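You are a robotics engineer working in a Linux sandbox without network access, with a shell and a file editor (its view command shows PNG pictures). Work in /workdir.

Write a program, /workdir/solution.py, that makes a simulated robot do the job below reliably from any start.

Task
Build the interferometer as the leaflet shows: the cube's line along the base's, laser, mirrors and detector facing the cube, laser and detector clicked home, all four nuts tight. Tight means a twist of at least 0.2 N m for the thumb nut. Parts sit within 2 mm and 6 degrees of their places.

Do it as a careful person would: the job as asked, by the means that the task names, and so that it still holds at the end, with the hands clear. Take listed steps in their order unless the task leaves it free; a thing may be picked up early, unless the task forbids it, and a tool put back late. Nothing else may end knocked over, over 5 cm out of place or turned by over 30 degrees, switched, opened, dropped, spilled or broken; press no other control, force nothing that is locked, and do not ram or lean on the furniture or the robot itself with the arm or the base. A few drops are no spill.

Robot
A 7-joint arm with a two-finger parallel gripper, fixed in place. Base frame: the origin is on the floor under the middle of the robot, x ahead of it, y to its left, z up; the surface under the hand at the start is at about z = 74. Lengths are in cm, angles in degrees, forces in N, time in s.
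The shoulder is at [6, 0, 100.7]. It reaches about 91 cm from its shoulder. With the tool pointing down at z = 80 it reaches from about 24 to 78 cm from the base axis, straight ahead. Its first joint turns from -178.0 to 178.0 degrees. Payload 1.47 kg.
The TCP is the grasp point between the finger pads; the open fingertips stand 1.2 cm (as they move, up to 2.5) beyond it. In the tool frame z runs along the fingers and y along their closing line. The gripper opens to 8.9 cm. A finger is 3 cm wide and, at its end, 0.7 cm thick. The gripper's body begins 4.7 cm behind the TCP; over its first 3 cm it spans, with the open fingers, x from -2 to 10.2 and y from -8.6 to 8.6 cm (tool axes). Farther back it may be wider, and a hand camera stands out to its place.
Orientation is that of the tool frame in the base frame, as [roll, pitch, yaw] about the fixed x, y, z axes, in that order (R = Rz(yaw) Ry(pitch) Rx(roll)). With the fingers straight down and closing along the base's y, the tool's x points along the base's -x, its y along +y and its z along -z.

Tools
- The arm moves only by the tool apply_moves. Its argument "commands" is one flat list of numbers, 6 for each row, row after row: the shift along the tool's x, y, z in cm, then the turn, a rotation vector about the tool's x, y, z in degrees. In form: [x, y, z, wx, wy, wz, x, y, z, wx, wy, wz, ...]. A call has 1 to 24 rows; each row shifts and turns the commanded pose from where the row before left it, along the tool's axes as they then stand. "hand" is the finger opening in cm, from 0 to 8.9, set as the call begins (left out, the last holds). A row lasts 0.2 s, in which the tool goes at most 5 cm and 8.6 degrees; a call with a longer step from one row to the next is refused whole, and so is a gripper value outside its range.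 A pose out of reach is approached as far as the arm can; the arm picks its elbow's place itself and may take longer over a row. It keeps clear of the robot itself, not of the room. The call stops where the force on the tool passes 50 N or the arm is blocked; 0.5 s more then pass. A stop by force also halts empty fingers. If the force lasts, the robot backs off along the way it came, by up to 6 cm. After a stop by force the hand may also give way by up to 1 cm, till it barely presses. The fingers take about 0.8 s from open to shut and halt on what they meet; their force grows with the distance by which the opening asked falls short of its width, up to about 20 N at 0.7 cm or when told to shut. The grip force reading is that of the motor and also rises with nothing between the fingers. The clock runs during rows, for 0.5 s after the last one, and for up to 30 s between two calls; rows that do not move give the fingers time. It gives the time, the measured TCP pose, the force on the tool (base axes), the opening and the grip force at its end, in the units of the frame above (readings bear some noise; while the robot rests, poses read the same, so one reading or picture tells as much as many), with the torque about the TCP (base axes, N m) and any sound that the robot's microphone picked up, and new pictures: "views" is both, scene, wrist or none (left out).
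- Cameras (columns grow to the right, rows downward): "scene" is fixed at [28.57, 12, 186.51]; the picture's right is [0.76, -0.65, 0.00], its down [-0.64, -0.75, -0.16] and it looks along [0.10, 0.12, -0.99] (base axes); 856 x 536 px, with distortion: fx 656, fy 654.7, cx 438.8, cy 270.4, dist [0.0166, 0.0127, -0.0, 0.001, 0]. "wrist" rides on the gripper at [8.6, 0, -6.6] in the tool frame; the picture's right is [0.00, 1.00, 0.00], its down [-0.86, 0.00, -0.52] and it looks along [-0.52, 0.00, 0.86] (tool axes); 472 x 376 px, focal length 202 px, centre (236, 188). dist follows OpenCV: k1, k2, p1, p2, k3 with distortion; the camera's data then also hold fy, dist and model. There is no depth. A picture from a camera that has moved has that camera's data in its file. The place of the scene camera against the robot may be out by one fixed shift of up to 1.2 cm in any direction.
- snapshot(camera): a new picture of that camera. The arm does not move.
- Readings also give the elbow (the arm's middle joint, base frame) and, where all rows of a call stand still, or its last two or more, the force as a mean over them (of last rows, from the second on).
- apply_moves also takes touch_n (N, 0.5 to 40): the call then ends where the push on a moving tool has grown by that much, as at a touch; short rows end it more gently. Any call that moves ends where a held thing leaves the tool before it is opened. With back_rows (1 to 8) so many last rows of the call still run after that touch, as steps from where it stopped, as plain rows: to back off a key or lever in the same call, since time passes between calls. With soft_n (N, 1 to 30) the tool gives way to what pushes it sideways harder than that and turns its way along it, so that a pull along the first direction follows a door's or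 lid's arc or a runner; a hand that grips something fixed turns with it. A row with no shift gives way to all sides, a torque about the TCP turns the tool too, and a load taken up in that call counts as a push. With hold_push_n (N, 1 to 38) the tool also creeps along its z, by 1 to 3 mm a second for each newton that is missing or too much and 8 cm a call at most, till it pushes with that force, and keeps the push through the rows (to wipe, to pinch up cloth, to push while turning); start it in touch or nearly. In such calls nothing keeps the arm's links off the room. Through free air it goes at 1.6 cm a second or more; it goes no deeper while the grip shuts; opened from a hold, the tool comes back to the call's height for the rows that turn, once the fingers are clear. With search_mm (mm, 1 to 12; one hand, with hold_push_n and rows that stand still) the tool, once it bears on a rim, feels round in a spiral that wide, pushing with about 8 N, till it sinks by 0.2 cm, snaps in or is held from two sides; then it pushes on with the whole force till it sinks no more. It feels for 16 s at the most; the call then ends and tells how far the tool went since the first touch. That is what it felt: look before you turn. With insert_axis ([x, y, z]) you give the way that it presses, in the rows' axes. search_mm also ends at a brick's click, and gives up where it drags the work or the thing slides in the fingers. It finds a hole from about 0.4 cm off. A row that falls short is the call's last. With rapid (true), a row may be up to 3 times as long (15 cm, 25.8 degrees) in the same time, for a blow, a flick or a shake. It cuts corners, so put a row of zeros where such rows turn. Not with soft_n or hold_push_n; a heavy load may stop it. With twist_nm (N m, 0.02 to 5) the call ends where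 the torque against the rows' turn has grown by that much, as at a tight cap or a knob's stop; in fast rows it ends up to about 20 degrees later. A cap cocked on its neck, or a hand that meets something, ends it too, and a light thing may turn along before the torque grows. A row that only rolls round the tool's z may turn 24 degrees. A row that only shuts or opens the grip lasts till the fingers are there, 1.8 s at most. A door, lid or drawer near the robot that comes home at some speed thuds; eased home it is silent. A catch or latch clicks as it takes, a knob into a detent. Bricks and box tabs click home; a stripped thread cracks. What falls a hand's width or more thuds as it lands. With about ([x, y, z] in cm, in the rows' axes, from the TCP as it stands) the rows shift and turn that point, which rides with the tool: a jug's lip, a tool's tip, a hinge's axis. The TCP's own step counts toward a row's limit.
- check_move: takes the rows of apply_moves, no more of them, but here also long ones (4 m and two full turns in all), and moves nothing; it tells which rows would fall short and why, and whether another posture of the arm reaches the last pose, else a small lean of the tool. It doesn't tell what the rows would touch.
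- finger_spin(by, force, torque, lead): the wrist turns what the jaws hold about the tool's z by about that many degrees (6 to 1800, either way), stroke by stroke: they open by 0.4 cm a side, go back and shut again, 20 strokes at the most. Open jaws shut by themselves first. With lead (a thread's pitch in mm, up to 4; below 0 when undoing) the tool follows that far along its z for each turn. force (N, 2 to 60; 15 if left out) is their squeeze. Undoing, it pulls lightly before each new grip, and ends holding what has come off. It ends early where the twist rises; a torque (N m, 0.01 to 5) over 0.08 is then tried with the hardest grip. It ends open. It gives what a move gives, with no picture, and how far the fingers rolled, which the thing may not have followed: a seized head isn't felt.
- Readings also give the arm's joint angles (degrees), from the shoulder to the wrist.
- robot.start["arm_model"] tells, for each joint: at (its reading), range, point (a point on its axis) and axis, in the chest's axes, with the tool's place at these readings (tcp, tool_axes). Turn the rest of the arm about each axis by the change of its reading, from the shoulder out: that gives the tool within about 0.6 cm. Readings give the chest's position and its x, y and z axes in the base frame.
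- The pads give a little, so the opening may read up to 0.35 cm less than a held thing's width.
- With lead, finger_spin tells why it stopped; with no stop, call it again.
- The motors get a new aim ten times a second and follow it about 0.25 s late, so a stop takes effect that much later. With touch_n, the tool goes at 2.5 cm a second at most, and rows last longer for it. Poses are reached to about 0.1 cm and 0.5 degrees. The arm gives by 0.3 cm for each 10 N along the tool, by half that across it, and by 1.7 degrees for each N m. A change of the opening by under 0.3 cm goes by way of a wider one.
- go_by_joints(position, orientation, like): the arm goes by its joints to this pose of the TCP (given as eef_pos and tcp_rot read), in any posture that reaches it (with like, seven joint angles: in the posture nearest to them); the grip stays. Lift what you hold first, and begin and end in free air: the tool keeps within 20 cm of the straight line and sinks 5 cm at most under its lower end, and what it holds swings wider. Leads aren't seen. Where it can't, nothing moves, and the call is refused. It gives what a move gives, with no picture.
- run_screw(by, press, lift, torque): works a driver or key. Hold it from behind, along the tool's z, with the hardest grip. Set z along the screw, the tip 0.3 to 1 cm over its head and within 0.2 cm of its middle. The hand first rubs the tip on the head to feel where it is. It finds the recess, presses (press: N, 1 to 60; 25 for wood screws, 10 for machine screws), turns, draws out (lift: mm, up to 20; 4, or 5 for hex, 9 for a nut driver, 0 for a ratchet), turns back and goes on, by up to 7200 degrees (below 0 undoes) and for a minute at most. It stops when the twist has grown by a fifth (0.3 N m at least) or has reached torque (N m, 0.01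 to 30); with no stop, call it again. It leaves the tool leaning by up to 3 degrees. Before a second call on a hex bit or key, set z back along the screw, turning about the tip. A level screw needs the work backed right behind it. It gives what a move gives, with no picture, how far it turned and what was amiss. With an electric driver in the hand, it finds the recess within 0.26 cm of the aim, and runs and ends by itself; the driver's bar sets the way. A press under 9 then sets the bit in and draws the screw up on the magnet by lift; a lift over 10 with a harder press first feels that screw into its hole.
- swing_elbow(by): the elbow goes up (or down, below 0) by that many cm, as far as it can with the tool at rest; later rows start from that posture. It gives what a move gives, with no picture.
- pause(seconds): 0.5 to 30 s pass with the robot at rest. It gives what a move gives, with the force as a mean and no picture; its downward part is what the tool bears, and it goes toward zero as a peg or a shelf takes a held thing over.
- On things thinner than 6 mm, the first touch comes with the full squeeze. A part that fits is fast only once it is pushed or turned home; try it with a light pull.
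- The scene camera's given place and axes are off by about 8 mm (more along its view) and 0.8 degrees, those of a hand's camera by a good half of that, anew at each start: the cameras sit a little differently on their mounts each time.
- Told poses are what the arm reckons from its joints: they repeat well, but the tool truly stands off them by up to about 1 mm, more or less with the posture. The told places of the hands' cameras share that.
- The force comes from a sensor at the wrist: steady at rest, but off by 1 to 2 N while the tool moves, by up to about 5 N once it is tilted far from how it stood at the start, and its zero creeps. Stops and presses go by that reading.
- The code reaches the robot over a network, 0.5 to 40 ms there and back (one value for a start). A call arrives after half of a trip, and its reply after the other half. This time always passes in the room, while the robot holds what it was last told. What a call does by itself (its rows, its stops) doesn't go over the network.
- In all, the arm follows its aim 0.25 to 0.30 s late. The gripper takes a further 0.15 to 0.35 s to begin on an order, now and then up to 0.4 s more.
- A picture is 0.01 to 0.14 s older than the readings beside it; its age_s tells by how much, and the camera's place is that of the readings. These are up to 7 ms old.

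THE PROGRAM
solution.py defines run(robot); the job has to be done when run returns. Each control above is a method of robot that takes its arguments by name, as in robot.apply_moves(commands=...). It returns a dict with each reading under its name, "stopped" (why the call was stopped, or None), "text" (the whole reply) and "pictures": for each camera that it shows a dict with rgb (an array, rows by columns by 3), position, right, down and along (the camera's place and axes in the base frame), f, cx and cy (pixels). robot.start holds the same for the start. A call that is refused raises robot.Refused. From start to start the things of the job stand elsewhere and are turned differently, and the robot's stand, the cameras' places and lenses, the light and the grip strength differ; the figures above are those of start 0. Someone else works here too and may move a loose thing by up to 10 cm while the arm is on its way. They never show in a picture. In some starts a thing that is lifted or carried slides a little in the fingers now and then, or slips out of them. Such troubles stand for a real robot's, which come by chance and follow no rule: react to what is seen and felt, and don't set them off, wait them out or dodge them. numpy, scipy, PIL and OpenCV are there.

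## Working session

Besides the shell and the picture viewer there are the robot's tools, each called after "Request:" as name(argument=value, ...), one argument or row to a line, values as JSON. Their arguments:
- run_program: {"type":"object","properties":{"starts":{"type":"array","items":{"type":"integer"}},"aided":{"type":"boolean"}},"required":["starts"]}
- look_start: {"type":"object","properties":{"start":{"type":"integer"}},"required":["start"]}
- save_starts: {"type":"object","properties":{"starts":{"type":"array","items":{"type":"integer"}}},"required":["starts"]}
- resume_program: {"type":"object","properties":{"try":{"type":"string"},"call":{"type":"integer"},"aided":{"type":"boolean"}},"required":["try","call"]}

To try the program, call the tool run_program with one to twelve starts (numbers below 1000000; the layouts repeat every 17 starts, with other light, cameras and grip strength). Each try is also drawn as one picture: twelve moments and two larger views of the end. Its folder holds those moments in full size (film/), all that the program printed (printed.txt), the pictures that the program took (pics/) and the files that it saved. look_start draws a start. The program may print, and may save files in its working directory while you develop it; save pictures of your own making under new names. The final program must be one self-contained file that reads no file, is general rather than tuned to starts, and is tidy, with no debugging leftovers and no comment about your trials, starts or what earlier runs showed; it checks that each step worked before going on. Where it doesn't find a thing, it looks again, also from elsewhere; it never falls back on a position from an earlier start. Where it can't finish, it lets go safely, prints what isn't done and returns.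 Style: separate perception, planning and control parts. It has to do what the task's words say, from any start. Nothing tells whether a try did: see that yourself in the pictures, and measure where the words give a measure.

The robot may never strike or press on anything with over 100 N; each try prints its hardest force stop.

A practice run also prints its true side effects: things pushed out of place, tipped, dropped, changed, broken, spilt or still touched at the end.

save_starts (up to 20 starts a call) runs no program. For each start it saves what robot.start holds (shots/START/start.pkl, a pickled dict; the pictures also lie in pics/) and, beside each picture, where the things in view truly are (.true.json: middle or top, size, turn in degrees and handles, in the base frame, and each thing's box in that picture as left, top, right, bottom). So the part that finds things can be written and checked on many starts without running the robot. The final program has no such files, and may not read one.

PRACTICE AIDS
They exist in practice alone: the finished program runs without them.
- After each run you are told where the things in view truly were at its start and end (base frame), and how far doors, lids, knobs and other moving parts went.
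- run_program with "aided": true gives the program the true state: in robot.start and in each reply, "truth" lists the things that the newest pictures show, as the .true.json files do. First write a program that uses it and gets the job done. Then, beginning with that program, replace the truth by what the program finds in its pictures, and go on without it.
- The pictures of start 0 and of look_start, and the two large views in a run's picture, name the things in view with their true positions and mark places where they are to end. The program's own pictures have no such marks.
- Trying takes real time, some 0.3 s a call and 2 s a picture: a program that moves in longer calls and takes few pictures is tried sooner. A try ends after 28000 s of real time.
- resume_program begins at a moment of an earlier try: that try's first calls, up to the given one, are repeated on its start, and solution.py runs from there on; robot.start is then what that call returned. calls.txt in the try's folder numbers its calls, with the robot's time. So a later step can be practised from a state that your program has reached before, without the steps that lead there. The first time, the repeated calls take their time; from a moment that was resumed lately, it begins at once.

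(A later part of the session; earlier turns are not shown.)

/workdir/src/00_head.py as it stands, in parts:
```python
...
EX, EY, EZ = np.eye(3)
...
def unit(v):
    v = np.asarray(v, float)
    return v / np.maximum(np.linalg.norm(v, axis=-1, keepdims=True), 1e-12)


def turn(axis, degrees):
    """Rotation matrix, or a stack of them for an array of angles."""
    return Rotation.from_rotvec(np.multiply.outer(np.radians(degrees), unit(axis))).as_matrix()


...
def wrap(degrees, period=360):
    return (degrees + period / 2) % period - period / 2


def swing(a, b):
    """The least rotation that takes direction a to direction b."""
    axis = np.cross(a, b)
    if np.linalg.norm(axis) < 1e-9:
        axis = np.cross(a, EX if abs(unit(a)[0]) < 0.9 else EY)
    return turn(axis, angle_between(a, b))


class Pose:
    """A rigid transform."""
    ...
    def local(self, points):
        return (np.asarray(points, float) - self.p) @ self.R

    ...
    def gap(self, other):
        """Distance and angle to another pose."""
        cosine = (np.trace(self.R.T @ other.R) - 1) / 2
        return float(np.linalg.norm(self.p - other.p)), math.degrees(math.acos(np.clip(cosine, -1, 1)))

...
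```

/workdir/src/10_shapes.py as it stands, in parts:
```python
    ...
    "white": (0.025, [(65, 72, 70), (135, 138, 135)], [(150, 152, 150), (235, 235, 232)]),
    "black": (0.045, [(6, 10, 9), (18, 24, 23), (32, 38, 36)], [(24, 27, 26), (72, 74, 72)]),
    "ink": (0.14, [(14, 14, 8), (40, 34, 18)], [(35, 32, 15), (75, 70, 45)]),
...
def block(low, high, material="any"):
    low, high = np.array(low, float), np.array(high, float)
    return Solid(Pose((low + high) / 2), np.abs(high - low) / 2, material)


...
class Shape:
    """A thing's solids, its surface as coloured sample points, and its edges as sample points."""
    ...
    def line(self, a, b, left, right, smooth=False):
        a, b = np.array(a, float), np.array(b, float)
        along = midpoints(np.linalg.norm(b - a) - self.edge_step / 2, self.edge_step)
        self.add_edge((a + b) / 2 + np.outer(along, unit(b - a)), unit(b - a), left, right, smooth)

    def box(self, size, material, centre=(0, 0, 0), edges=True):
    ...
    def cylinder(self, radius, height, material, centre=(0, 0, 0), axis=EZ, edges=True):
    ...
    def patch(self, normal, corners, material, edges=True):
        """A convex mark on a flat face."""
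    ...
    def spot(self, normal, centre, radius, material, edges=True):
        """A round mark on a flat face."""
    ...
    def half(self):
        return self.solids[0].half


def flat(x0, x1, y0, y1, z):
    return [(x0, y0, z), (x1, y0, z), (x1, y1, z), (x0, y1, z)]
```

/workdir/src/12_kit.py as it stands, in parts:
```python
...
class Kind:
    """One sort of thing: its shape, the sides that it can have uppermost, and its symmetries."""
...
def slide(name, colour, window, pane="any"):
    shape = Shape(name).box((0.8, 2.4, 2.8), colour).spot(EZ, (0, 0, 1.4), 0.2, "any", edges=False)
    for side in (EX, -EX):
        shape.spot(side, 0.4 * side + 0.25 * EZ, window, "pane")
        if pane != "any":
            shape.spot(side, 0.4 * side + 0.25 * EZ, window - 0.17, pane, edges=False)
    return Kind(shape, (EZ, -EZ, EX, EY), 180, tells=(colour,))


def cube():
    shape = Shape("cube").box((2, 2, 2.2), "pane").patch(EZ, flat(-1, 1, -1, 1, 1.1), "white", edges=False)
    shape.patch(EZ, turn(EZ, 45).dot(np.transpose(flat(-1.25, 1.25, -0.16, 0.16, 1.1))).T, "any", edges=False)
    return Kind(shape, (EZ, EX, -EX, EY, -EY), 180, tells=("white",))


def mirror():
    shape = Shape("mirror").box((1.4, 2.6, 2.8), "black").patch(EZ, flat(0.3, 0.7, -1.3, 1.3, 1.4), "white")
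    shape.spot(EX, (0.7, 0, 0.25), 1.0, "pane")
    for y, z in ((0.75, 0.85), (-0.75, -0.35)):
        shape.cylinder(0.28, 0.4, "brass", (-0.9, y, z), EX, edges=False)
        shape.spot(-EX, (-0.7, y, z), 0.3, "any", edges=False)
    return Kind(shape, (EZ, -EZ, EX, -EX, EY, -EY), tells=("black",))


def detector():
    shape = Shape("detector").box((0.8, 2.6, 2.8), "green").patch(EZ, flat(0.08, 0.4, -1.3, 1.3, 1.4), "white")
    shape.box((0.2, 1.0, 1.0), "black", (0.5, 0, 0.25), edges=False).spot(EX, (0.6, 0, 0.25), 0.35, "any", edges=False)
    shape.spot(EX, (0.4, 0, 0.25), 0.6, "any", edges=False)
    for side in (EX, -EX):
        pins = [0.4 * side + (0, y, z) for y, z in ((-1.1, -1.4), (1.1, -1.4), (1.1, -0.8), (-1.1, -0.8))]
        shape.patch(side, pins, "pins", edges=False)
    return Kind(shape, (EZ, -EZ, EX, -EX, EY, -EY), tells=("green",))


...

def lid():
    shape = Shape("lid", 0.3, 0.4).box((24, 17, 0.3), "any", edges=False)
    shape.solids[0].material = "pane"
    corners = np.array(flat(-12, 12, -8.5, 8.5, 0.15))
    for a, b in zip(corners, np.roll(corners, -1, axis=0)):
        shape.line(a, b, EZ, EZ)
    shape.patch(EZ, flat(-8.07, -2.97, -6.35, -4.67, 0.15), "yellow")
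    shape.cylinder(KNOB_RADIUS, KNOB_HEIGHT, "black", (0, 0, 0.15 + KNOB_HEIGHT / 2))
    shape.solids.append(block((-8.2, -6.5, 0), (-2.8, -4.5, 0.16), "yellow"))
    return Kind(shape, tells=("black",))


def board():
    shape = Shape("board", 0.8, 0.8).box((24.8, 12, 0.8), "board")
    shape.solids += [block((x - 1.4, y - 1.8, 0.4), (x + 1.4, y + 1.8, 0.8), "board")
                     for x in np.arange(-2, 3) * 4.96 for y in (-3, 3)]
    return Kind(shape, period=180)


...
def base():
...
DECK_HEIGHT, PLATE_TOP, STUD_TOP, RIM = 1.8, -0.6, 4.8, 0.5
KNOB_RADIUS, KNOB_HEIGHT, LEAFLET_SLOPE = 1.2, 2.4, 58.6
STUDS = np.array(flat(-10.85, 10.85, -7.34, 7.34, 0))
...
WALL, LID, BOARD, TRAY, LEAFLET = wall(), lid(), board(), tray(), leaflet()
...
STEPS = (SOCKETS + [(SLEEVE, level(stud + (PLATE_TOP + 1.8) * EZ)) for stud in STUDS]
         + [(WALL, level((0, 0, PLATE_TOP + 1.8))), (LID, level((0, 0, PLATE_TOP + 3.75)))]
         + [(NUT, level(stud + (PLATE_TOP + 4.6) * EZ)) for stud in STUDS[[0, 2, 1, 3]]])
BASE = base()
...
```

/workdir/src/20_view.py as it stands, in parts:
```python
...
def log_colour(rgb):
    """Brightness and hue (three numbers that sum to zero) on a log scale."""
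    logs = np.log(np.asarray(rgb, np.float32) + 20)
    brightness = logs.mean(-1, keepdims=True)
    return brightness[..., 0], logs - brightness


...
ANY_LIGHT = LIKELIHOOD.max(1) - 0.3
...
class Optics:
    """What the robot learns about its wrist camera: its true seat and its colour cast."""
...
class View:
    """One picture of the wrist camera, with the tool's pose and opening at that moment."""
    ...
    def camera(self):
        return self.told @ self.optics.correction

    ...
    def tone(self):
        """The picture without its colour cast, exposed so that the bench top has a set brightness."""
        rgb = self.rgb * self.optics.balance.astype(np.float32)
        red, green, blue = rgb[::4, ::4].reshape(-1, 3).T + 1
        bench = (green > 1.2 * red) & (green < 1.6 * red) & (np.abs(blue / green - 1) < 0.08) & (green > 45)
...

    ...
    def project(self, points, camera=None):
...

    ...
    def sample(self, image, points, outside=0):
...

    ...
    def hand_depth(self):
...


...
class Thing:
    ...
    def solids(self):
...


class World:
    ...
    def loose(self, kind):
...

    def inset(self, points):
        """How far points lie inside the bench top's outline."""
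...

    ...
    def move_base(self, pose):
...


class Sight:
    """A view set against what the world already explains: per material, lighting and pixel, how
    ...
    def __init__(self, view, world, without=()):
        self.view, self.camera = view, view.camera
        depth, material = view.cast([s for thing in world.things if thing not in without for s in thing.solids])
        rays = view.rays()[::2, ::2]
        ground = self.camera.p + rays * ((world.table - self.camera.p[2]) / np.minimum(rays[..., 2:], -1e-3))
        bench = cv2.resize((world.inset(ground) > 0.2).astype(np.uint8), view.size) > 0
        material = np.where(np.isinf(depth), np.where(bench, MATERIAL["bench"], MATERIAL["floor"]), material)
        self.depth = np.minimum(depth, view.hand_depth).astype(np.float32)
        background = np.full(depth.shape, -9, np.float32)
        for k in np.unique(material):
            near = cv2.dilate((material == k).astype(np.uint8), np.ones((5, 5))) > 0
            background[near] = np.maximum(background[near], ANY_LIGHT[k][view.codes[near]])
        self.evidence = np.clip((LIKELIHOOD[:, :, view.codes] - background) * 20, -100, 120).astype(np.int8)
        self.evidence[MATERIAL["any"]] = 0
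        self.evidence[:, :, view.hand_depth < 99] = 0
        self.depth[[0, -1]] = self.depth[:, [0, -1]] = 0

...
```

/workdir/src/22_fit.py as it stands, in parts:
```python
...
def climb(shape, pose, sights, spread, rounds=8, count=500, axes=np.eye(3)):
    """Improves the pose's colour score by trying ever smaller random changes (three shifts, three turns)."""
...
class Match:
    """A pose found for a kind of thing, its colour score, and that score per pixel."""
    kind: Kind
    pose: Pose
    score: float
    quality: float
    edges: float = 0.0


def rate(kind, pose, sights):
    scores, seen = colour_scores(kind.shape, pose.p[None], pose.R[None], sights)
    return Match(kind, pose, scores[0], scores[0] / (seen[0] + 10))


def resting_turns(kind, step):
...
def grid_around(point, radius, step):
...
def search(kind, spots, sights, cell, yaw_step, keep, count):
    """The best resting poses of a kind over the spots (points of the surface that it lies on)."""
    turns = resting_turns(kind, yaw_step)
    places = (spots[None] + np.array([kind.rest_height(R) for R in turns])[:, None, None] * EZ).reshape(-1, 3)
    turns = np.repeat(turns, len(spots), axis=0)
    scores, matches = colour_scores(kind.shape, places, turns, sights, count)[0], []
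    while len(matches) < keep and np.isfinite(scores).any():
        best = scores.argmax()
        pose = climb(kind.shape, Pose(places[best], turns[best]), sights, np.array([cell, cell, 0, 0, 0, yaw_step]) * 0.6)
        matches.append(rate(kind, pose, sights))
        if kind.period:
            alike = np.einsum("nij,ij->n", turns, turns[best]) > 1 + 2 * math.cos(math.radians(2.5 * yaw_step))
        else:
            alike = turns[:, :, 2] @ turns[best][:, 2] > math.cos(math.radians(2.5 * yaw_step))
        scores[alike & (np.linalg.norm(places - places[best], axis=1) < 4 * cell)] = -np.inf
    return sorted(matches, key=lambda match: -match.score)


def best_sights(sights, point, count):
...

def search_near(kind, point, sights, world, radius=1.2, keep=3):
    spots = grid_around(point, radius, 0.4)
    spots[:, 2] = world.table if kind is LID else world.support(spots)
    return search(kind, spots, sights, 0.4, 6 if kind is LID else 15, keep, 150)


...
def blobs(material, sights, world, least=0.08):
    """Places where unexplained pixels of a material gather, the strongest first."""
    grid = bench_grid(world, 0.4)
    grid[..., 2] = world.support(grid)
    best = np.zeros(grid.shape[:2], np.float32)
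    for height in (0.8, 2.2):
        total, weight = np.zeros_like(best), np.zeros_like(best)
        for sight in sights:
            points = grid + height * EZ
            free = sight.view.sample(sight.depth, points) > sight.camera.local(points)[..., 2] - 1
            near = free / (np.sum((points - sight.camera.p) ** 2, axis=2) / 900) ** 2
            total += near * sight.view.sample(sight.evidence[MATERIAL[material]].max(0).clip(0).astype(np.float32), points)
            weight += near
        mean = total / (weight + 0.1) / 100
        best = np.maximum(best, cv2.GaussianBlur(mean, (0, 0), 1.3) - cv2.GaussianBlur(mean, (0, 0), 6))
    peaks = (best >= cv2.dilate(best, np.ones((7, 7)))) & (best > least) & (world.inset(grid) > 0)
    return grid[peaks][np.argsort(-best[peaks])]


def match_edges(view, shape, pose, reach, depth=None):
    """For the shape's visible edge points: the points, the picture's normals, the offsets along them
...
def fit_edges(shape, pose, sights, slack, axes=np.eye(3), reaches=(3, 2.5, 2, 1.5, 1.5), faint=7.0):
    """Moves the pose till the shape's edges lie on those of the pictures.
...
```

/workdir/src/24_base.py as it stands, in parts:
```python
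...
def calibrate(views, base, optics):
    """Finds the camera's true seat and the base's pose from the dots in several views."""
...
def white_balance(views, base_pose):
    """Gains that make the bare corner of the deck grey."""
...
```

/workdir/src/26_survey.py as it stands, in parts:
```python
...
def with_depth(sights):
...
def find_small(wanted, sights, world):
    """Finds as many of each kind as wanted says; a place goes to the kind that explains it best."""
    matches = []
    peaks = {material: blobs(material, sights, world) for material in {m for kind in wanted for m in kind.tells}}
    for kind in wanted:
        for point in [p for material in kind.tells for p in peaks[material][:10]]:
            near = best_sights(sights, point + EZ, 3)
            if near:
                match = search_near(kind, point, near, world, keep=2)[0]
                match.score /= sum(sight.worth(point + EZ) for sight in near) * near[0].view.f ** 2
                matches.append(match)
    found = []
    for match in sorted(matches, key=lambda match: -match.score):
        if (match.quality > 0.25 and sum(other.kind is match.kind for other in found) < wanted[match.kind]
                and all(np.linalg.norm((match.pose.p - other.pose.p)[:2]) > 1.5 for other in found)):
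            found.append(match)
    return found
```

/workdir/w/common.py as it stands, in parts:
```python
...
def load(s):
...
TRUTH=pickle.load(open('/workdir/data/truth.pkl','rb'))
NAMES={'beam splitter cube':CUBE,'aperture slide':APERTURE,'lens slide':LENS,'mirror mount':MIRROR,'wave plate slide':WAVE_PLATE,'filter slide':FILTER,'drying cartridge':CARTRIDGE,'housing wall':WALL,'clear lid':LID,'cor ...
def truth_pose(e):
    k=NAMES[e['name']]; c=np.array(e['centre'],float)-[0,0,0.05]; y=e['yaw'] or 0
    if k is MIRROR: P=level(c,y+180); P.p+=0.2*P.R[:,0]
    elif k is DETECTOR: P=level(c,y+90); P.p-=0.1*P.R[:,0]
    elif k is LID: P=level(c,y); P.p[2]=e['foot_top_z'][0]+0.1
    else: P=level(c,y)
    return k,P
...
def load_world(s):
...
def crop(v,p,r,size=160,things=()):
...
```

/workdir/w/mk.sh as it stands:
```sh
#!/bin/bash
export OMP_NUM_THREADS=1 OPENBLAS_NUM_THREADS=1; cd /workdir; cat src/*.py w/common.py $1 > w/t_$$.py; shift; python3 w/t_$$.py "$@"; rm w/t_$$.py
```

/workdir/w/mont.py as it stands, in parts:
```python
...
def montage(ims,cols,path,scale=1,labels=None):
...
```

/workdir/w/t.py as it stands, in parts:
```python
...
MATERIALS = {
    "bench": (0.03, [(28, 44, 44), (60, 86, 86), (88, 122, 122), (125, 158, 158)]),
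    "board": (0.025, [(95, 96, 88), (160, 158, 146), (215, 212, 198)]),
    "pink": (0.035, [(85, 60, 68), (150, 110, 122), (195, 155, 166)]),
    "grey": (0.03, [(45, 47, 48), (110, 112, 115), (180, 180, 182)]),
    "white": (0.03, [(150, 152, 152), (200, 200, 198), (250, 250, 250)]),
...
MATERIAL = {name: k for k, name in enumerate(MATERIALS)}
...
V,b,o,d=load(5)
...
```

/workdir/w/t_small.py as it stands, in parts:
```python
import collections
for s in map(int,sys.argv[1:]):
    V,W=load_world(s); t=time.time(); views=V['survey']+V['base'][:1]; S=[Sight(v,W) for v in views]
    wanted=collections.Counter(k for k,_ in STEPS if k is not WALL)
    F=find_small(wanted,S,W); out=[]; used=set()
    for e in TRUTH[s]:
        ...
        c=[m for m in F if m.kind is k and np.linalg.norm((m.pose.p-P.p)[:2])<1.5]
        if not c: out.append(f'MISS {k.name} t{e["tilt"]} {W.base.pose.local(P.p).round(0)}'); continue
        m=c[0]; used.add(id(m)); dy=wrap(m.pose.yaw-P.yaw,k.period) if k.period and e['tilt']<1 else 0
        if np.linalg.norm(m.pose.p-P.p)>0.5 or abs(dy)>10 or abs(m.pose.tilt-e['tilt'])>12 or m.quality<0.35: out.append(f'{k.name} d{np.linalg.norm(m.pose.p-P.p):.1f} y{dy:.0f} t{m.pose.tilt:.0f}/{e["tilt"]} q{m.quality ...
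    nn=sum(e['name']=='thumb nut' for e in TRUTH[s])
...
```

```bash
cd /workdir && cat >> src/26_survey.py <<'E'


def settle(kind, pose):
    """The pose with the side that is nearly uppermost turned truly up."""
    ups = np.array(kind.ups) @ pose.R.T
    up = ups[ups[:, 2].argmax()] if kind.period else pose.R[:, 2] * np.sign(pose.R[2, 2])
    if not kind.period and abs(pose.R[2, 2]) < 0.7:
        up = unit(EZ - pose.R[:, 2] * pose.R[2, 2])
    return Pose(pose.p, swing(up, EZ) @ pose.R)


def polish(kind, pose, sights):
    """Fits all six degrees of freedom, by colour and then by edges."""
    pose = climb(kind.shape, pose, sights, np.array([0.12, 0.12, 0.12, 7, 7, 5]), rounds=10)
    pose, edges = fit_edges(kind.shape, pose, with_depth(sights), np.array([0.2, 0.2, 0.2, 6, 6, 6]))
    resting = settle(kind, pose)
    if resting.gap(pose)[1] < 6:
        resting, support = fit_edges(kind.shape, resting, with_depth(sights), np.array([0.2, 0.2, 0.1, 0.01, 0.01, 6]),
                                     reaches=(2, 1.5, 1.5))
        if support > edges - 0.04:
            pose, edges = resting, support
    match = rate(kind, pose, sights)
    match.edges = edges
    return match


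def examine(kind, point, sights, world):
    """The exact pose of a small thing near the point, from close sights."""
    matches = [polish(kind, match.pose, sights) for match in search_near(kind, point, sights, world, keep=6)]
    return sorted(matches, key=lambda match: -match.score * (0.3 + match.edges))
E
cat >> w/common.py <<'E'
def load_close(s):
    L=pickle.load(open(f'/workdir/runs/005_start{s}/shots.pkl','rb')); o=Optics(); G=[]
    for p in L:
        v=View(p,Pose(p['tcp'],p['R']),p['width'],o)
        if not G or G[-1][0]!=p['tag'] or (len(G[-1][1])==4 and p['tag']!='base'): G.append((p['tag'],[]))
        G[-1][1].append(v)
    V,W=load_world(s); b,fit=calibrate(G[0][1],W.base.pose,o); o.balance=white_balance(G[0][1],b); W.move_base(b)
    return G[1:],W
E
cat > w/t1.py <<'E'
ims=[]
def tex(kind,P,views,n,up,res=0.035,R=1.6):
    n=np.array(n,float); up=np.array(up,float); rt=np.cross(up,n); a=np.arange(-R,R,res); x,y=np.meshgrid(a,a[::-1])
    g=P(n*abs(n@kind.half)+x[...,None]*rt+y[...,None]*up); best=max(views,key=lambda v:unit(v.camera.p-g[45,45])@P.R@n)
    im=np.clip(255*(best.sample(best.tone,g)/255).clip(0)**0.6,0,255).astype(np.uint8)
    return im if unit(best.camera.p-g[45,45])@P.R@n>0.25 else im*0
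for s in (0,1):
    G,W=load_close(s)
    for tag,views in G:
        k=NAMES[tag]
        if k is WALL: continue
        e=min([e for e in TRUTH[s] if e['name']==tag],key=lambda e:np.linalg.norm(views[0].project(e['centre'])-(236,150))); T=truth_pose(e)[1]
        t=time.time(); S=[Sight(v,W) for v in views]; t1=time.time(); M=examine(k,T.p,S,W); m=M[0]
        print(s,k.name,(m.pose.p-T.p).round(2),'yaw %.1f'%(wrap(m.pose.yaw-T.yaw,k.period) if k.period else 0),'tilt %.1f/%d'%(m.pose.tilt,e['tilt']),' '.join('%d:%.0f,%.2f,%.2f'%(x.pose.gap(m.pose)[1],x.score,x.quality,x.edges) for x in M[:5]),'%.1f %.1f'%(t1-t,time.time()-t1))
        if k in (MIRROR,DETECTOR,LASER) or (s==1 and k.period): ims+=[tex(k,m.pose,views,n,u) for n,u in ((EZ,EX),(EX,EZ),(-EX,EZ),(EY,EZ),(-EY,EZ))]
montage(ims,15,'w/m.png')
E
w/mk.sh w/t1.py
```

```text
0 cube [0.11 0.01 0.02] yaw 1.4 tilt 91.2/0 0:2957,0.72,0.58 179:3021,0.74,0.56 90:3031,0.74,0.53 90:3021,0.73,0.53 89:3074,0.75,0.49 0.3 2.2
0 aperture [-0.01 -0.06 -0.02] yaw 1.2 tilt 0.0/0 0:2568,0.95,0.73 179:2572,0.95,0.72 180:2594,0.93,0.69 179:2595,0.93,0.69 179:2203,0.74,0.51 0.2 2.2
0 lens [-0.01 -0.05 -0.  ] yaw 0.7 tilt 0.0/0 0:2325,0.87,0.74 179:2328,0.87,0.74 179:2133,0.77,0.62 179:2134,0.77,0.62 179:1890,0.64,0.50 0.2 2.2
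0 mirror [ 0.26 -0.12  0.17] yaw 0.8 tilt 79.9/80 0:3662,0.63,0.72 179:3070,0.54,0.50 179:3048,0.53,0.49 87:3182,0.54,0.45 94:3183,0.55,0.40 0.3 2.3
0 mirror [-0.1  -0.18  0.1 ] yaw -1.4 tilt 78.8/80 0:3004,0.50,0.67 87:2453,0.40,0.47 87:2443,0.40,0.47 92:2361,0.39,0.41 94:2360,0.39,0.40 0.2 2.3
0 wave plate [ 0.01 -0.03 -0.01] yaw 0.1 tilt 0.0/0 0:1772,0.57,0.68 179:1768,0.57,0.68 179:1723,0.54,0.64 179:1717,0.54,0.64 90:1450,0.43,0.50 0.3 2.3
0 filter [ 0.06 -0.04 -0.06] yaw -1.9 tilt 90.0/90 0:2762,0.69,0.70 0:2760,0.69,0.70 179:2226,0.56,0.52 89:1646,0.43,0.46 84:1829,0.46,0.34 0.3 2.3
0 cartridge [ 0.05 -0.03 -0.1 ] yaw 0.0 tilt 90.0/91 0:4502,1.06,0.68 6:4484,1.06,0.67 6:4478,1.05,0.67 179:4244,1.00,0.66 179:4244,1.00,0.65 0.3 2.2
0 lid [-0.01 -0.03  0.18] yaw 0.0 tilt 0.0/0 0:2365,0.85,0.83 0:2365,0.85,0.83 0:2349,0.84,0.83 101:-374,-0.18,0.16 84:-382,-0.18,0.17 0.1 1.2
0 sleeve [ 0.03 -0.05 -0.02] yaw 0.0 tilt 0.0/0 0:2568,0.89,0.68 137:196,0.05,0.19 159:195,0.05,0.17 103:171,0.04,0.18 79:130,0.03,0.18 0.2 2.3
0 laser [ 0.05 -0.01 -0.02] yaw 0.5 tilt 0.0/0 0:4737,0.73,0.68 179:4264,0.66,0.54 179:3659,0.57,0.62 179:3635,0.57,0.61 90:3451,0.56,0.56 0.3 2.4
0 detector [-0.02 -0.09 -0.02] yaw 0.8 tilt 0.0/0 0:2401,0.70,0.80 179:1541,0.45,0.80 179:1474,0.43,0.80 90:1369,0.39,0.57 90:1355,0.39,0.58 0.3 2.3
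1 cube [0.02 0.01 0.03] yaw 89.6 tilt 94.8/0 0:3601,0.79,0.55 89:3635,0.80,0.53 90:3614,0.79,0.53 179:3562,0.78,0.54 4:3597,0.79,0.51 0.2 2.3
1 aperture [ 0.03 -0.   -0.03] yaw 0.3 tilt 0.0/0 0:2994,0.84,0.56 179:2994,0.84,0.56 179:3041,0.84,0.53 179:3039,0.83,0.53 90:2651,0.69,0.42 0.2 2.2
1 lens [0.08 0.06 0.01] yaw -0.1 tilt 0.0/0 0:2167,0.87,0.63 179:2167,0.87,0.63 179:1924,0.75,0.52 179:1892,0.74,0.53 178:1741,0.63,0.48 0.1 1.7
1 mirror [0.1  0.04 0.03] yaw 0.0 tilt 0.0/0 0:736,0.12,0.55 179:-351,-0.06,0.42 173:-425,-0.07,0.33 90:-541,-0.09,0.32 171:-749,-0.13,0.25 0.2 2.4
1 mirror [0.11 0.03 0.05] yaw 0.5 tilt 0.0/0 0:1960,0.35,0.53 179:878,0.16,0.50 89:704,0.13,0.28 179:361,0.07,0.47 172:237,0.04,0.29 0.2 2.4
1 wave plate [ 0.02  0.04 -0.  ] yaw -0.8 tilt 0.0/0 0:2149,0.72,0.65 178:1980,0.65,0.62 179:1973,0.65,0.58 179:1977,0.65,0.58 179:1854,0.57,0.51 0.2 2.4
1 filter [ 0.06  0.01 -0.01] yaw -0.2 tilt 0.0/0 0:1781,0.56,0.57 179:1781,0.56,0.56 179:1763,0.54,0.51 179:1758,0.54,0.51 90:1511,0.44,0.49 0.2 2.3
1 cartridge [ 0.   -0.03 -0.07] yaw 0.0 tilt 2.0/0 0:4398,0.97,0.50 178:3328,0.73,0.51 105:2179,0.46,0.25 96:2081,0.43,0.27 161:2039,0.44,0.22 0.2 2.3
1 sleeve [ 0.03 -0.08 -0.05] yaw 0.0 tilt 1.4/0 0:598,0.70,0.59 136:465,0.71,0.37 134:472,0.71,0.35 112:414,0.50,0.37 113:393,0.47,0.35 0.1 0.6
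1 laser [ 0.03  0.02 -0.02] yaw -0.2 tilt 0.0/0 0:4433,0.96,0.54 179:4114,0.89,0.42 180:3580,0.78,0.48 179:3404,0.77,0.48 90:3239,0.74,0.47 0.2 1.9
1 detector [ 0.04 -0.03  0.  ] yaw -0.9 tilt 0.0/0 0:2333,0.57,0.65 179:1400,0.35,0.61 179:1367,0.34,0.61 90:1205,0.29,0.56 179:1190,0.28,0.49 0.2 2.4
```

View /workdir/w/m.png

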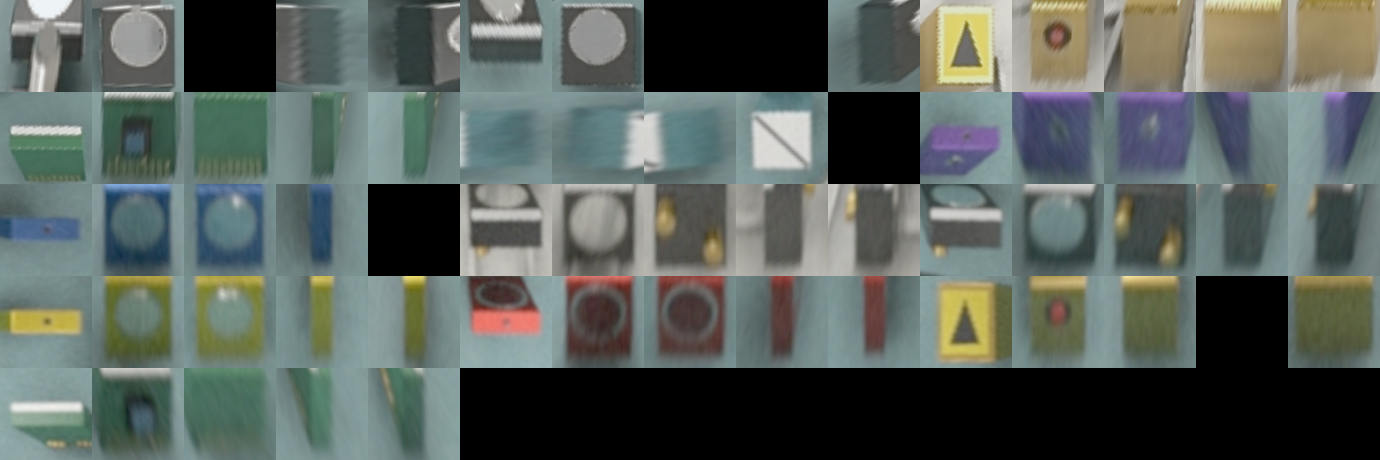

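```bash
cd /workdir && python3 - <<'E'
s=open('src/10_shapes.py').read()
s=s.replace('''[(6, 10, 9), (18, 24, 23), (32, 38, 36)], [(24, 27, 26), (72, 74, 72)]),''','''[(6, 10, 9), (18, 24, 23), (42, 45, 42)], [(24, 27, 26), (72, 74, 72)]),''')
s=s.replace('''    "ruby":''','''    "glass": (0.045, [(26, 46, 48), (42, 69, 72), (75, 98, 100)], [(50, 80, 84), (105, 140, 145)]),
    "stroke": (0.03, [(25, 27, 26), (60, 62, 60)], [(45, 45, 43), (135, 135, 132)]),
    "ruby":''')
open('src/10_shapes.py','w').write(s)
s=open('src/12_kit.py').read()
a=s.index('def cube():'); b=s.index('def detector():')
s=s[:a]+'''def cube():
    shape = Shape("cube", 0.12).box((2, 2, 2.2), "glass").patch(EZ, flat(-1, 1, -1, 1, 1.1), "white", edges=False)
    shape.patch(EZ, flat(-1.25, 1.25, -0.16, 0.16, 1.1) @ turn(EZ, -45), "any", edges=False)
    shape.patch(EZ, flat(-1.2, 1.2, -0.08, 0.08, 1.1) @ turn(EZ, -45), "stroke")
    return Kind(shape, (EZ, -EZ, EX, EY), 180, tells=("white",))


def mirror():
    shape = Shape("mirror").box((1.4, 2.6, 2.8), "black").patch(EZ, flat(0.35, 0.7, -1.3, 1.3, 1.4), "white")
    shape.spot(EX, (0.7, 0, 0.25), 1.05, "any")
    for y, z in ((0.8, 0.75), (-0.8, -0.55)):
        shape.cylinder(0.28, 0.4, "brass", (-0.9, y, z), EX, edges=False)
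        shape.spot(-EX, (-0.7, y, z), 0.35, "any", edges=False)
    return Kind(shape, (EZ, -EZ, EX, -EX, EY, -EY), tells=("black",))


'''+s[b:]
s=s.replace('''.spot(EZ, (0, 0, 1.4), 0.2, "any", edges=False)''','''.spot(EZ, (0, 0, 1.4), 0.13, "any")''')
a=s.index('def lid():'); b=s.index('def board():')
s=s[:a]+'''def lid():
    top = LID_THICKNESS / 2
    shape = Shape("lid", 0.3, 0.4).box((24, 17, LID_THICKNESS), "any", edges=False)
    shape.solids[0].material = "pane"
    corners = np.array(flat(-12, 12, -8.5, 8.5, top))
    for a, b in zip(corners, np.roll(corners, -1, axis=0)):
        shape.line(a, b, EZ, EZ)
    shape.patch(EZ, flat(-8.05, -2.97, -6.33, -4.67, top), "yellow")
    shape.cylinder(KNOB_RADIUS, KNOB_HEIGHT, "black", (0, 0, top + KNOB_HEIGHT / 2))
    shape.solids.append(block((-8.2, -6.5, 0), (-2.8, -4.5, top + 0.01), "yellow"))
    return Kind(shape, tells=("black",))


'''+s[b:]
s=s.replace('KNOB_RADIUS, KNOB_HEIGHT, LEAFLET_SLOPE = 1.2, 2.4, 58.6','LID_THICKNESS, KNOB_RADIUS, KNOB_HEIGHT, LEAFLET_SLOPE = 0.5, 1.2, 2.2, 58.6')
s=s.replace('PLATE_TOP + 3.75','PLATE_TOP + 3.6 + LID_THICKNESS / 2').replace('(PLATE_TOP + 4.6)','(PLATE_TOP + 4.3 + LID_THICKNESS)')
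open('src/12_kit.py','w').write(s)
s=open('src/22_fit.py').read()
s=s.replace('''        if kind.period:
            alike = np.einsum("nij,ij->n", turns, turns[best]) > 1 + 2 * math.cos(math.radians(2.5 * yaw_step))
''','''        if kind.period:
            twins = turns[best] @ turn(EZ, np.arange(0, 360, kind.period))
            alike = np.einsum("nij,kij->nk", turns, twins).max(1) > 1 + 2 * math.cos(math.radians(2.5 * yaw_step))
''')
s=s.replace('''            alike = turns[:, :, 2] @ turns[best][:, 2] > math.cos(math.radians(2.5 * yaw_step))
''','''            along = turns[:, :, 2] @ turns[best][:, 2]
            alike = (np.abs(along) if kind.reversible else along) > math.cos(math.radians(2.5 * yaw_step))
''')
s=s.replace('''    return sorted(matches, key=lambda match: -match.score)
''','''    return sorted(matches, key=lambda match: -match.merit)
''')
s=s.replace('''    edges: float = 0.0

''','''    edges: float = 0.0

    @property
    def merit(self):
        """The score, with found edges and the usual way up counting for it."""
        return self.score * (0.5 + self.edges) * (1.06 if self.pose.tilt < 30 else 1)

''')
open('src/22_fit.py','w').write(s)
s=open('src/26_survey.py').read()
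s=s.replace("key=lambda match: -match.score * (0.3 + match.edges))","key=lambda match: -match.merit)")
s=s.replace('''                match.score /= sum(''','''                match.edges = fit_edges(kind.shape, match.pose, with_depth(near), np.array([0.2, 0.2, 0.2, 3, 3, 6]))[1]
                match.score /= sum(''').replace("for match in sorted(matches, key=lambda match: -match.score):","for match in sorted(matches, key=lambda match: -match.merit):").replace("match.quality > 0.25","match.quality > 0.15")
open('src/26_survey.py','w').write(s)
s=open('w/t_small.py').read()
s=s.replace('''    wanted=collections.Counter(k for k,_ in STEPS if k is not WALL)
    F=find_small(wanted,S,W);''','''    wanted=collections.Counter(k for k,_ in STEPS if k not in (WALL,LID))
    F=find_small({LID:1},S,W); W.things+=[Thing(LID,m.pose) for m in F]; S=[Sight(v,W) for v in views]
    F+=find_small(wanted,S,W);''').replace("abs(m.pose.tilt-e['tilt'])>12 or m.quality<0.35","abs(m.pose.tilt-e['tilt'])>22 or m.quality<0.3")
open('w/t_small.py','w').write(s)
E
sed -i "s/P.p\[2\]=e\['foot_top_z'\]\[0\]+0.1/P.p[2]=e['foot_top_z'][0]+0.2/" w/common.py
(w/mk.sh w/t_big.py 0 1 2 3 4 5 6 8 9 & w/mk.sh w/t_big.py 7 10 11 12 13 14 15 16; wait) | awk '{print $1,$3,$4,$5,$6,$7,$8}' | head -5; (w/mk.sh w/t_small.py 0 1 2 3 4 5 6 8 9 & w/mk.sh w/t_small.py 7 10 11 12 13 14 15 16; wait) | sort -n
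```

```text
7 [ 28.4 -12.4] 0 q1.09 e0.84
0 [ 27.6 -13.6] 5 q1.16 e0.65
10 [ 28.5 -12.5] 0 q1.10 e0.63
1 [ 28.2 -11.1] -1 q1.12 e0.43
11 [ 27.2 -10.1] -3 q1.15 e0.71
Still running in the background as job /tmp/bash_jobs.1000/9b46209ad818 (pid 2349).
```

```bash
cd /workdir; ps aux | grep -c t_; ps aux --sort=-%cpu | head -5 | cut -c1-200; free -m
```

```text
7
USER       PID %CPU %MEM    VSZ   RSS TTY      STAT START   TIME COMMAND
root         1  0.2  0.3  65416 13248 ?        S<Ll 16:42   0:12 /process_api --firecracker-init --addr 0.0.0.0:2024 --max-ws-buffer-size 32768 --block-local-connections --log-vsock-port 5002 --contro
root       703  0.2  0.0      0     0 ?        I    17:09   0:07 [kdamond.0]
               total        used        free      shared  buff/cache   available
Mem:            3984         761        3006          13         436        3223
Swap:              0           0           0
```

```bash
tail -17 /tmp/bash_jobs.1000/9b46209ad818/stdout; cat /tmp/bash_jobs.1000/9b46209ad818/stderr | tail
```

```text
0 19 43 MISS cube t0 [-41.   1.  -1.] | aperture d0.2 y1 t180/0 q0.87 | MISS mirror t80 [-15.  -8.  -1.] | mirror d0.5 y0 t90/80 q0.43 | wave plate d0.1 y1 t180/0 q0.47 | MISS sleeve t0 [ 21. -15.   0.] | MISS detector t0 [ -3. -13.  -0.] | extra cube [-15.  26.  -1.] q1.01 | extra mirror [-16.  13.  -0.] q0.44 | extra sleeve [-14.  -7.   0.] q0.64 | extra detector [31. 28. -1.] q0.28
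1 19 40 MISS cube t0 [-30. -21.  -1.] | aperture d0.2 y5 t180/0 q0.89 | MISS mirror t0 [-19. -11.   0.] | wave plate d0.1 y4 t180/0 q0.53 | filter d0.1 y3 t180/0 q0.37 | MISS sleeve t0 [27. -8.  0.] | MISS detector t0 [-16.   4.  -0.] | extra cube [-25.  31.  -1.] q0.82 | extra detector [25. 30. -1.] q0.53 | extra sleeve [-30. -21.   0.] q0.49 | extra mirror [22. 29. -0.] q0.21
2 19 51 MISS cube t0 [-48.  -2.  -1.] | aperture d0.1 y0 t180/0 q0.90 | lens d0.2 y3 t180/0 q0.88 | laser d0.1 y-176 t0/0 q0.58 | extra cube [26. 31. -1.] q0.99
3 19 47 MISS cube t0 [-11. -18.  -1.] | aperture d0.1 y-5 t180/0 q0.80 | lens d0.0 y-1 t180/0 q0.74 | filter d0.2 y8 t180/0 q0.36 | MISS cartridge t0 [-22. -15.   0.] | laser d0.1 y-180 t90/0 q0.85 | MISS detector t0 [-17. -15.   0.] | extra cube [-17.  26.  -1.] q0.97 | extra cartridge [-11. -18.  -0.] q0.51 | extra detector [28. 32. -0.] q0.30
4 18 43 aperture d0.1 y-3 t180/0 q0.77 | MISS mirror t80 [-26.  -1.  -1.] | filter d0.2 y4 t180/0 q0.68 | MISS sleeve t0 [ 33. -11.   0.] | laser d0.1 y-176 t0/0 q0.79 | MISS detector t0 [-7. 12. -0.] | extra detector [27. 31. -1.] q0.46 | extra sleeve [-26.  -1.   0.] q0.72
5 19 48 MISS cube t0 [-26. -22.  -1.] | aperture d0.3 y-0 t180/0 q0.79 | MISS mirror t0 [-46.   3.  -0.] | MISS sleeve t0 [ 22. -16.   0.] | MISS detector t0 [ -1. -18.  -0.] | extra cube [31. 29. -1.] q0.75 | extra detector [-14.  28.  -1.] q0.52 | extra mirror [-22.  16.  -0.] q0.48 | extra sleeve [-26. -22.   0.] q0.40
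6 19 45 aperture d0.1 y-3 t180/0 q0.83 | filter d0.1 y-2 t180/0 q0.65 | MISS detector t21 [-21.  -4.   0.] | extra detector [28. 30. -0.] q0.28
7 18 38 MISS cube t0 [-51.  -9.  -1.] | aperture d0.0 y0 t180/0 q0.67 | MISS mirror t0 [-24. -12.   0.] | wave plate d0.0 y1 t180/0 q0.57 | filter d0.1 y-1 t180/0 q0.35 | laser d0.1 y178 t0/0 q0.79 | extra cube [-10.  28.  -1.] q0.99
8 19 49 MISS cube t0 [-45. -18.  -1.] | mirror d0.4 y-7 t180/0 q0.39 | mirror d0.3 y0 t180/0 q0.19 | sleeve d0.2 y0 t0/0 q0.22 | MISS sleeve t0 [ 39. -11.   0.] | laser d0.3 y179 t0/0 q0.73 | MISS detector t0 [-13. -19.  -0.] | extra detector [-24.  29.  -1.] q0.51 | extra cube [-21.  28.  -1.] q0.84 | extra sleeve [-44. -18.   0.] q0.36
9 19 40 aperture d0.1 y-1 t180/0 q0.92 | MISS mirror t0 [-24. -17.   0.] | MISS detector t0 [-42.  -2.  -0.] | extra detector [-27.  31.  -1.] q0.49 | extra mirror [18. 30. -0.] q0.22
10 19 42 mirror d0.3 y1 t180/0 q0.51 | wave plate d0.2 y-1 t180/0 q0.61 | sleeve d0.3 y0 t0/0 q0.24
11 19 49 wave plate d0.1 y6 t180/0 q0.44 | filter d0.1 y-1 t180/0 q0.57 | MISS sleeve t0 [ 34. -22.   0.] | laser d0.2 y-2 t90/0 q0.81 | MISS detector t0 [-15.   7.  -0.] | extra detector [12. 31. -1.] q0.56 | extra sleeve [-33.  26.  -1.] q0.45
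12 18 47 MISS cube t0 [-27. -10.   0.] | MISS filter t0 [-15. -23.  -0.] | sleeve d0.1 y0 t0/0 q0.27 | laser d0.1 y177 t90/0 q0.86 | MISS detector t0 [-22. -12.   0.] | extra cube [11. 25. -1.] q0.51 | extra detector [11. 27. -1.] q0.36
13 19 47 lens d0.1 y2 t180/0 q0.69 | MISS sleeve t0 [47. -5.  0.] | MISS detector t0 [-22. -15.   0.] | extra sleeve [-24.  30.  -1.] q0.75 | extra detector [25. 30. -1.] q0.55
14 19 46 mirror d0.1 y2 t180/0 q0.60 | wave plate d0.1 y4 t180/0 q0.46 | MISS detector t0 [-28. -20.  -0.] | extra detector [-24.  30.  -1.] q0.50
15 19 43 MISS cube t0 [-19. -22.  -1.] | aperture d0.1 y5 t180/0 q0.84 | mirror d0.2 y9 t180/0 q0.51 | MISS mirror t80 [-31. -20.  -1.] | wave plate d0.2 y6 t180/0 q0.60 | MISS sleeve t0 [40. -6.  0.] | laser d0.3 y-178 t0/0 q0.79 | nut d0.6 y0 t90/0 q0.81 | extra cube [14. 31. -1.] q0.56 | extra sleeve [-31. -20.   0.] q0.68 | extra mirror [-32.  29.  -0.] q0.22
16 19 42 aperture d0.1 y-1 t180/0 q0.78 | mirror d0.1 y1 t0/0 q0.20 | sleeve d0.0 y0 t0/0 q0.26 | laser d0.8 y0 t90/19 q0.64 | nut d0.6 y0 t90/0 q0.82
```

```bash
cd /workdir && python3 - <<'E'
s=open('src/20_view.py').read()
s=s.replace("background = np.full(depth.shape, -9, np.float32)",'background = ANY_LIGHT[MATERIAL["bench"]][view.codes] - 1')
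open('src/20_view.py','w').write(s)
s=open('src/12_kit.py').read()
s=s.replace('''.spot(EZ, (0, 0, 1.4), 0.13, "any")''','''.spot(EZ, (0, 0, 1.4), 0.13, "any")
    shape.spot(-EZ, (0, 0, -1.4), 0.13, "any", edges=False)''')
open('src/12_kit.py','w').write(s)
s=open('src/22_fit.py').read()
s=s.replace('''def search_near(kind, point, sights, world, radius=1.2, keep=3):
    spots = grid_around(point, radius, 0.4)
    spots[:, 2] = world.table if kind is LID else world.support(spots)
    return search(kind, spots, sights, 0.4, 6 if kind is LID else 15, keep, 150)''','''def search_near(kind, point, sights, world, radius=1.0, keep=3):
    spots = grid_around(point, radius, 0.5)
    spots[:, 2] = world.table if kind is LID else world.support(spots)
    return search(kind, spots, sights, 0.5, 6 if kind is LID else 20, keep, 120)''')
s=s.replace('''(world.inset(grid) > 0)
    return''','''(world.inset(grid) > 0)
    for stand in world.loose(LEAFLET):
        x, y, _ = np.moveaxis(stand.pose.local(grid), -1, 0)
        peaks &= (np.abs(x) > 24) | (y < 0)
    return''')
open('src/22_fit.py','w').write(s)
s=open('src/26_survey.py').read()
s=s.replace("peaks[material][:10]","peaks[material][:2 * wanted[kind] + 3]")
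open('src/26_survey.py','w').write(s)
s=open('w/t_small.py').read()
s=s.replace("        if not c: out.append(","        if not c: bad.append((s,k,P)); out.append(").replace("import collections","import collections\nbad=[]")
s=s.replace("if np.linalg.norm(m.pose.p-P.p)>0.5 or abs(dy)>10 or abs(m.pose.tilt-e['tilt'])>22 or m.quality<0.3","if np.linalg.norm(m.pose.p-P.p)>0.6 or m.quality<0.25")
open('w/t_small.py','w').write(s)
E
(w/mk.sh w/t_small.py 0 1 3 4 5 15 & w/mk.sh w/t_small.py 7 8 9 11 12 13; wait) | sort -n
```

```text
0 19 21 MISS mirror t80 [-15.  -8.  -1.] | MISS sleeve t0 [ 21. -15.   0.] | extra mirror [-16.  13.  -0.] q0.44 | extra sleeve [-14.  -7.   0.] q0.64
1 17 22 MISS mirror t0 [-19. -11.   0.] | MISS cartridge t0 [-10. -19.  -1.] | MISS sleeve t0 [27. -8.  0.] | extra sleeve [-10. -18.   0.] q0.80
3 17 20 MISS cartridge t0 [-22. -15.   0.] | MISS detector t0 [-17. -15.   0.]
4 18 20 MISS mirror t80 [-26.  -1.  -1.] | MISS sleeve t0 [ 33. -11.   0.] | extra sleeve [-26.  -1.   0.] q0.71
5 19 20 MISS mirror t0 [-46.   3.  -0.] | extra mirror [-22.  16.  -0.] q0.47
7 18 22 MISS mirror t0 [-24. -12.   0.]
8 19 22 sleeve d0.2 y0 t0/0 q0.22 | sleeve d0.5 y0 t0/0 q0.18
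9 19 21 mirror d0.8 y3 t0/0 q0.16
11 19 20 sleeve d0.1 y0 t0/0 q0.18
12 16 19 MISS cube t0 [-27. -10.   0.] | mirror d0.2 y-3 t180/0 q0.18 | MISS filter t0 [-15. -23.  -0.] | MISS detector t0 [-22. -12.   0.]
13 18 21 MISS wave plate t0 [-48.  -3.  -0.] | MISS sleeve t0 [47. -5.  0.] | detector d0.1 y3 t0/0 q0.20 | extra sleeve [-24.  30.  -1.] q0.75
15 18 21 MISS mirror t80 [-31. -20.  -1.] | MISS sleeve t0 [40. -6.  0.] | nut d0.6 y0 t90/0 q0.82 | extra sleeve [-31. -20.   0.] q0.67
```

```bash
cd /workdir && cat > w/t1.py <<'E'
ims=[];lab=[]
for s,n,xy in [(0,'mirror',(-15,-8)),(1,'mirror',(-19,-11)),(1,'cartridge',(-10,-19)),(3,'cartridge',(-22,-15)),(3,'detector',(-17,-15)),(4,'mirror',(-26,-1)),(5,'mirror',(-46,3)),(7,'mirror',(-24,-12)),(12,'cube',(-27,-10)),(12,'filter',(-15,-23)),(12,'detector',(-22,-12)),(13,'wave plate',(-48,-3)),(8,'sleeve',(39,-11)),(15,'sleeve',(40,-6))]:
    V,W=load_world(s); k,P=min([truth_pose(e) for e in TRUTH[s]],key=lambda t:np.linalg.norm(W.base.pose.local(t[1].p)[:2]-xy))
    S=[Sight(v,W) for v in V['survey']+V['base'][:1]]; near=best_sights(S,P.p,3)
    m=search_near(k,P.p,near,W,keep=2)[0]; B=[blobs(t,S,W) for t in k.tells]
    print(s,k.name,'q %.2f'%m.quality,'true q %.2f'%rate(k,P,near).quality,[(len(b),np.flatnonzero(np.linalg.norm((b-P.p)[:,:2],axis=1)<2).tolist()) for b in B])
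    for x in (near+near)[:3]: ims.append(crop(x.view,P.p,3.5,110)); lab.append(s)
montage(ims,12,'w/m.png',1,lab)
E
w/mk.sh w/t1.py
```

```text
0 mirror q 0.33 true q 0.19 [(42, [3])]
1 mirror q -0.14 true q -0.12 [(25, [6])]
1 cartridge q 0.91 true q 0.86 [(44, [5]), (10, [4])]
3 cartridge q -0.04 true q -0.04 [(45, []), (10, [5])]
3 detector q -0.01 true q 0.09 [(13, [0])]
4 mirror q 0.20 true q 0.14 [(35, [2])]
5 mirror q 0.40 true q 0.38 [(36, [2])]
7 mirror q 0.12 true q 0.11 [(20, [3])]
12 cube q 0.12 true q 0.11 [(61, [6])]
12 filter q 0.42 true q 0.45 [(7, [])]
12 detector q 0.09 true q 0.11 [(14, [0])]
13 wave plate q 0.54 true q 0.59 [(9, [6])]
8 sleeve q 0.18 true q 0.03 [(29, [7])]
15 sleeve q 0.33 true q 0.25 [(31, [7])]
```

View /workdir/w/m.png

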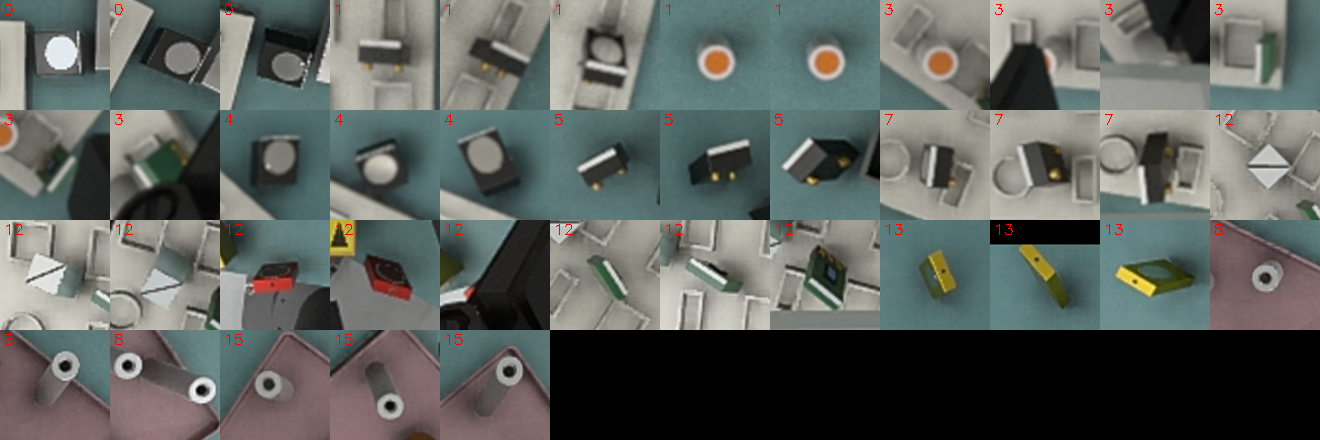

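```bash
cd /workdir && cat > w/t1.py <<'E'
import collections
C=collections.defaultdict(list)
for s in range(17):
    V,W=load_world(s); views=V['survey']+V['close']+V['base'][:2]
    for e in TRUTH[s]:
        if e['tilt']>1: continue
        k,P=truth_pose(e); sh=k.shape
        if k in (WALL,LID): continue
        sup=round(float(W.support(P.p)-W.table),1)
        for v in views:
            if np.linalg.norm(v.camera.p-P.p)>36: continue
            pts=P(sh.points); n=sh.normals@P.R.T; f=(n*unit(v.camera.p-pts)).sum(1)
            uv=np.round(v.project(pts)).astype(int); ok=(f>0.3)&(uv[:,0]>2)&(uv[:,0]<469)&(uv[:,1]>2)&(uv[:,1]<373)&(abs(n[:,2])<0.1)&(abs(sh.points[:,2])<sh.half[2]-0.45)
            if k.period: ok&=np.sort(np.abs(sh.points)-sh.half,1)[:,1]<-0.2
            ok[ok]=v.hand_depth[uv[ok,1],uv[ok,0]]>99
            for m in np.unique(sh.materials[ok]):
                sel=ok&(sh.materials==m); C[(list(MATERIALS)[m],sup)].append(v.tone[uv[sel,1],uv[sel,0]])
for key in sorted(C):
    c=np.vstack(C[key])
    if key[0]=='any' or len(c)<100: continue
    br,h=log_colour(c); o=np.argsort(br); n=len(o)
    print(key,n,*[tuple(int(t) for t in np.median(c[o[int(a*n):int(bb*n)+1]],0)) for a,bb in ((0.03,0.2),(0.35,0.65),(0.75,0.92))])
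E
w/mk.sh w/t1.py
```

```text
('black', 0.0) 9549 (11, 15, 14) (19, 26, 24) (38, 50, 42)
('black', 0.8) 1220 (23, 25, 20) (36, 36, 31) (60, 60, 53)
('blue', 0.0) 2438 (10, 27, 43) (16, 35, 55) (29, 48, 66)
('brass', 0.0) 10920 (41, 45, 21) (51, 54, 26) (60, 64, 34)
('brass', 0.4) 545 (58, 42, 21) (74, 47, 26) (78, 55, 41)
('brass', 0.8) 663 (70, 58, 30) (107, 86, 38) (115, 95, 51)
('glass', 0.0) 7944 (33, 57, 60) (41, 68, 71) (48, 79, 82)
('glass', 0.8) 260 (74, 86, 82) (91, 106, 102) (105, 121, 118)
('green', 0.0) 4890 (16, 33, 23) (22, 46, 33) (30, 58, 43)
('green', 0.8) 849 (28, 38, 27) (31, 57, 38) (54, 62, 47)
('grey', 0.0) 37592 (57, 64, 63) (75, 83, 82) (93, 101, 101)
('grey', 0.4) 11396 (69, 62, 62) (88, 81, 81) (108, 100, 101)
('grey', 0.8) 271 (88, 88, 81) (107, 108, 100) (120, 120, 113)
('ink', 0.0) 261 (28, 20, 10) (41, 34, 19) (53, 52, 28)
('pane', 0.0) 7032 (34, 37, 41) (52, 74, 71) (66, 90, 81)
('pane', 0.8) 549 (62, 78, 51) (91, 96, 76) (126, 121, 96)
('pins', 0.0) 423 (23, 35, 20) (32, 46, 30) (47, 58, 43)
('purple', 0.0) 6337 (22, 22, 48) (29, 28, 58) (36, 36, 67)
('red', 0.0) 2162 (36, 13, 10) (45, 23, 21) (54, 43, 41)
('red', 0.8) 108 (73, 23, 19) (88, 27, 22) (105, 42, 36)
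('ruby', 0.0) 2073 (26, 6, 5) (32, 19, 17) (45, 37, 35)
('yellow', 0.0) 4327 (49, 55, 14) (59, 67, 26) (65, 77, 50)
('yellow', 0.8) 783 (66, 65, 16) (95, 83, 31) (108, 96, 52)
```

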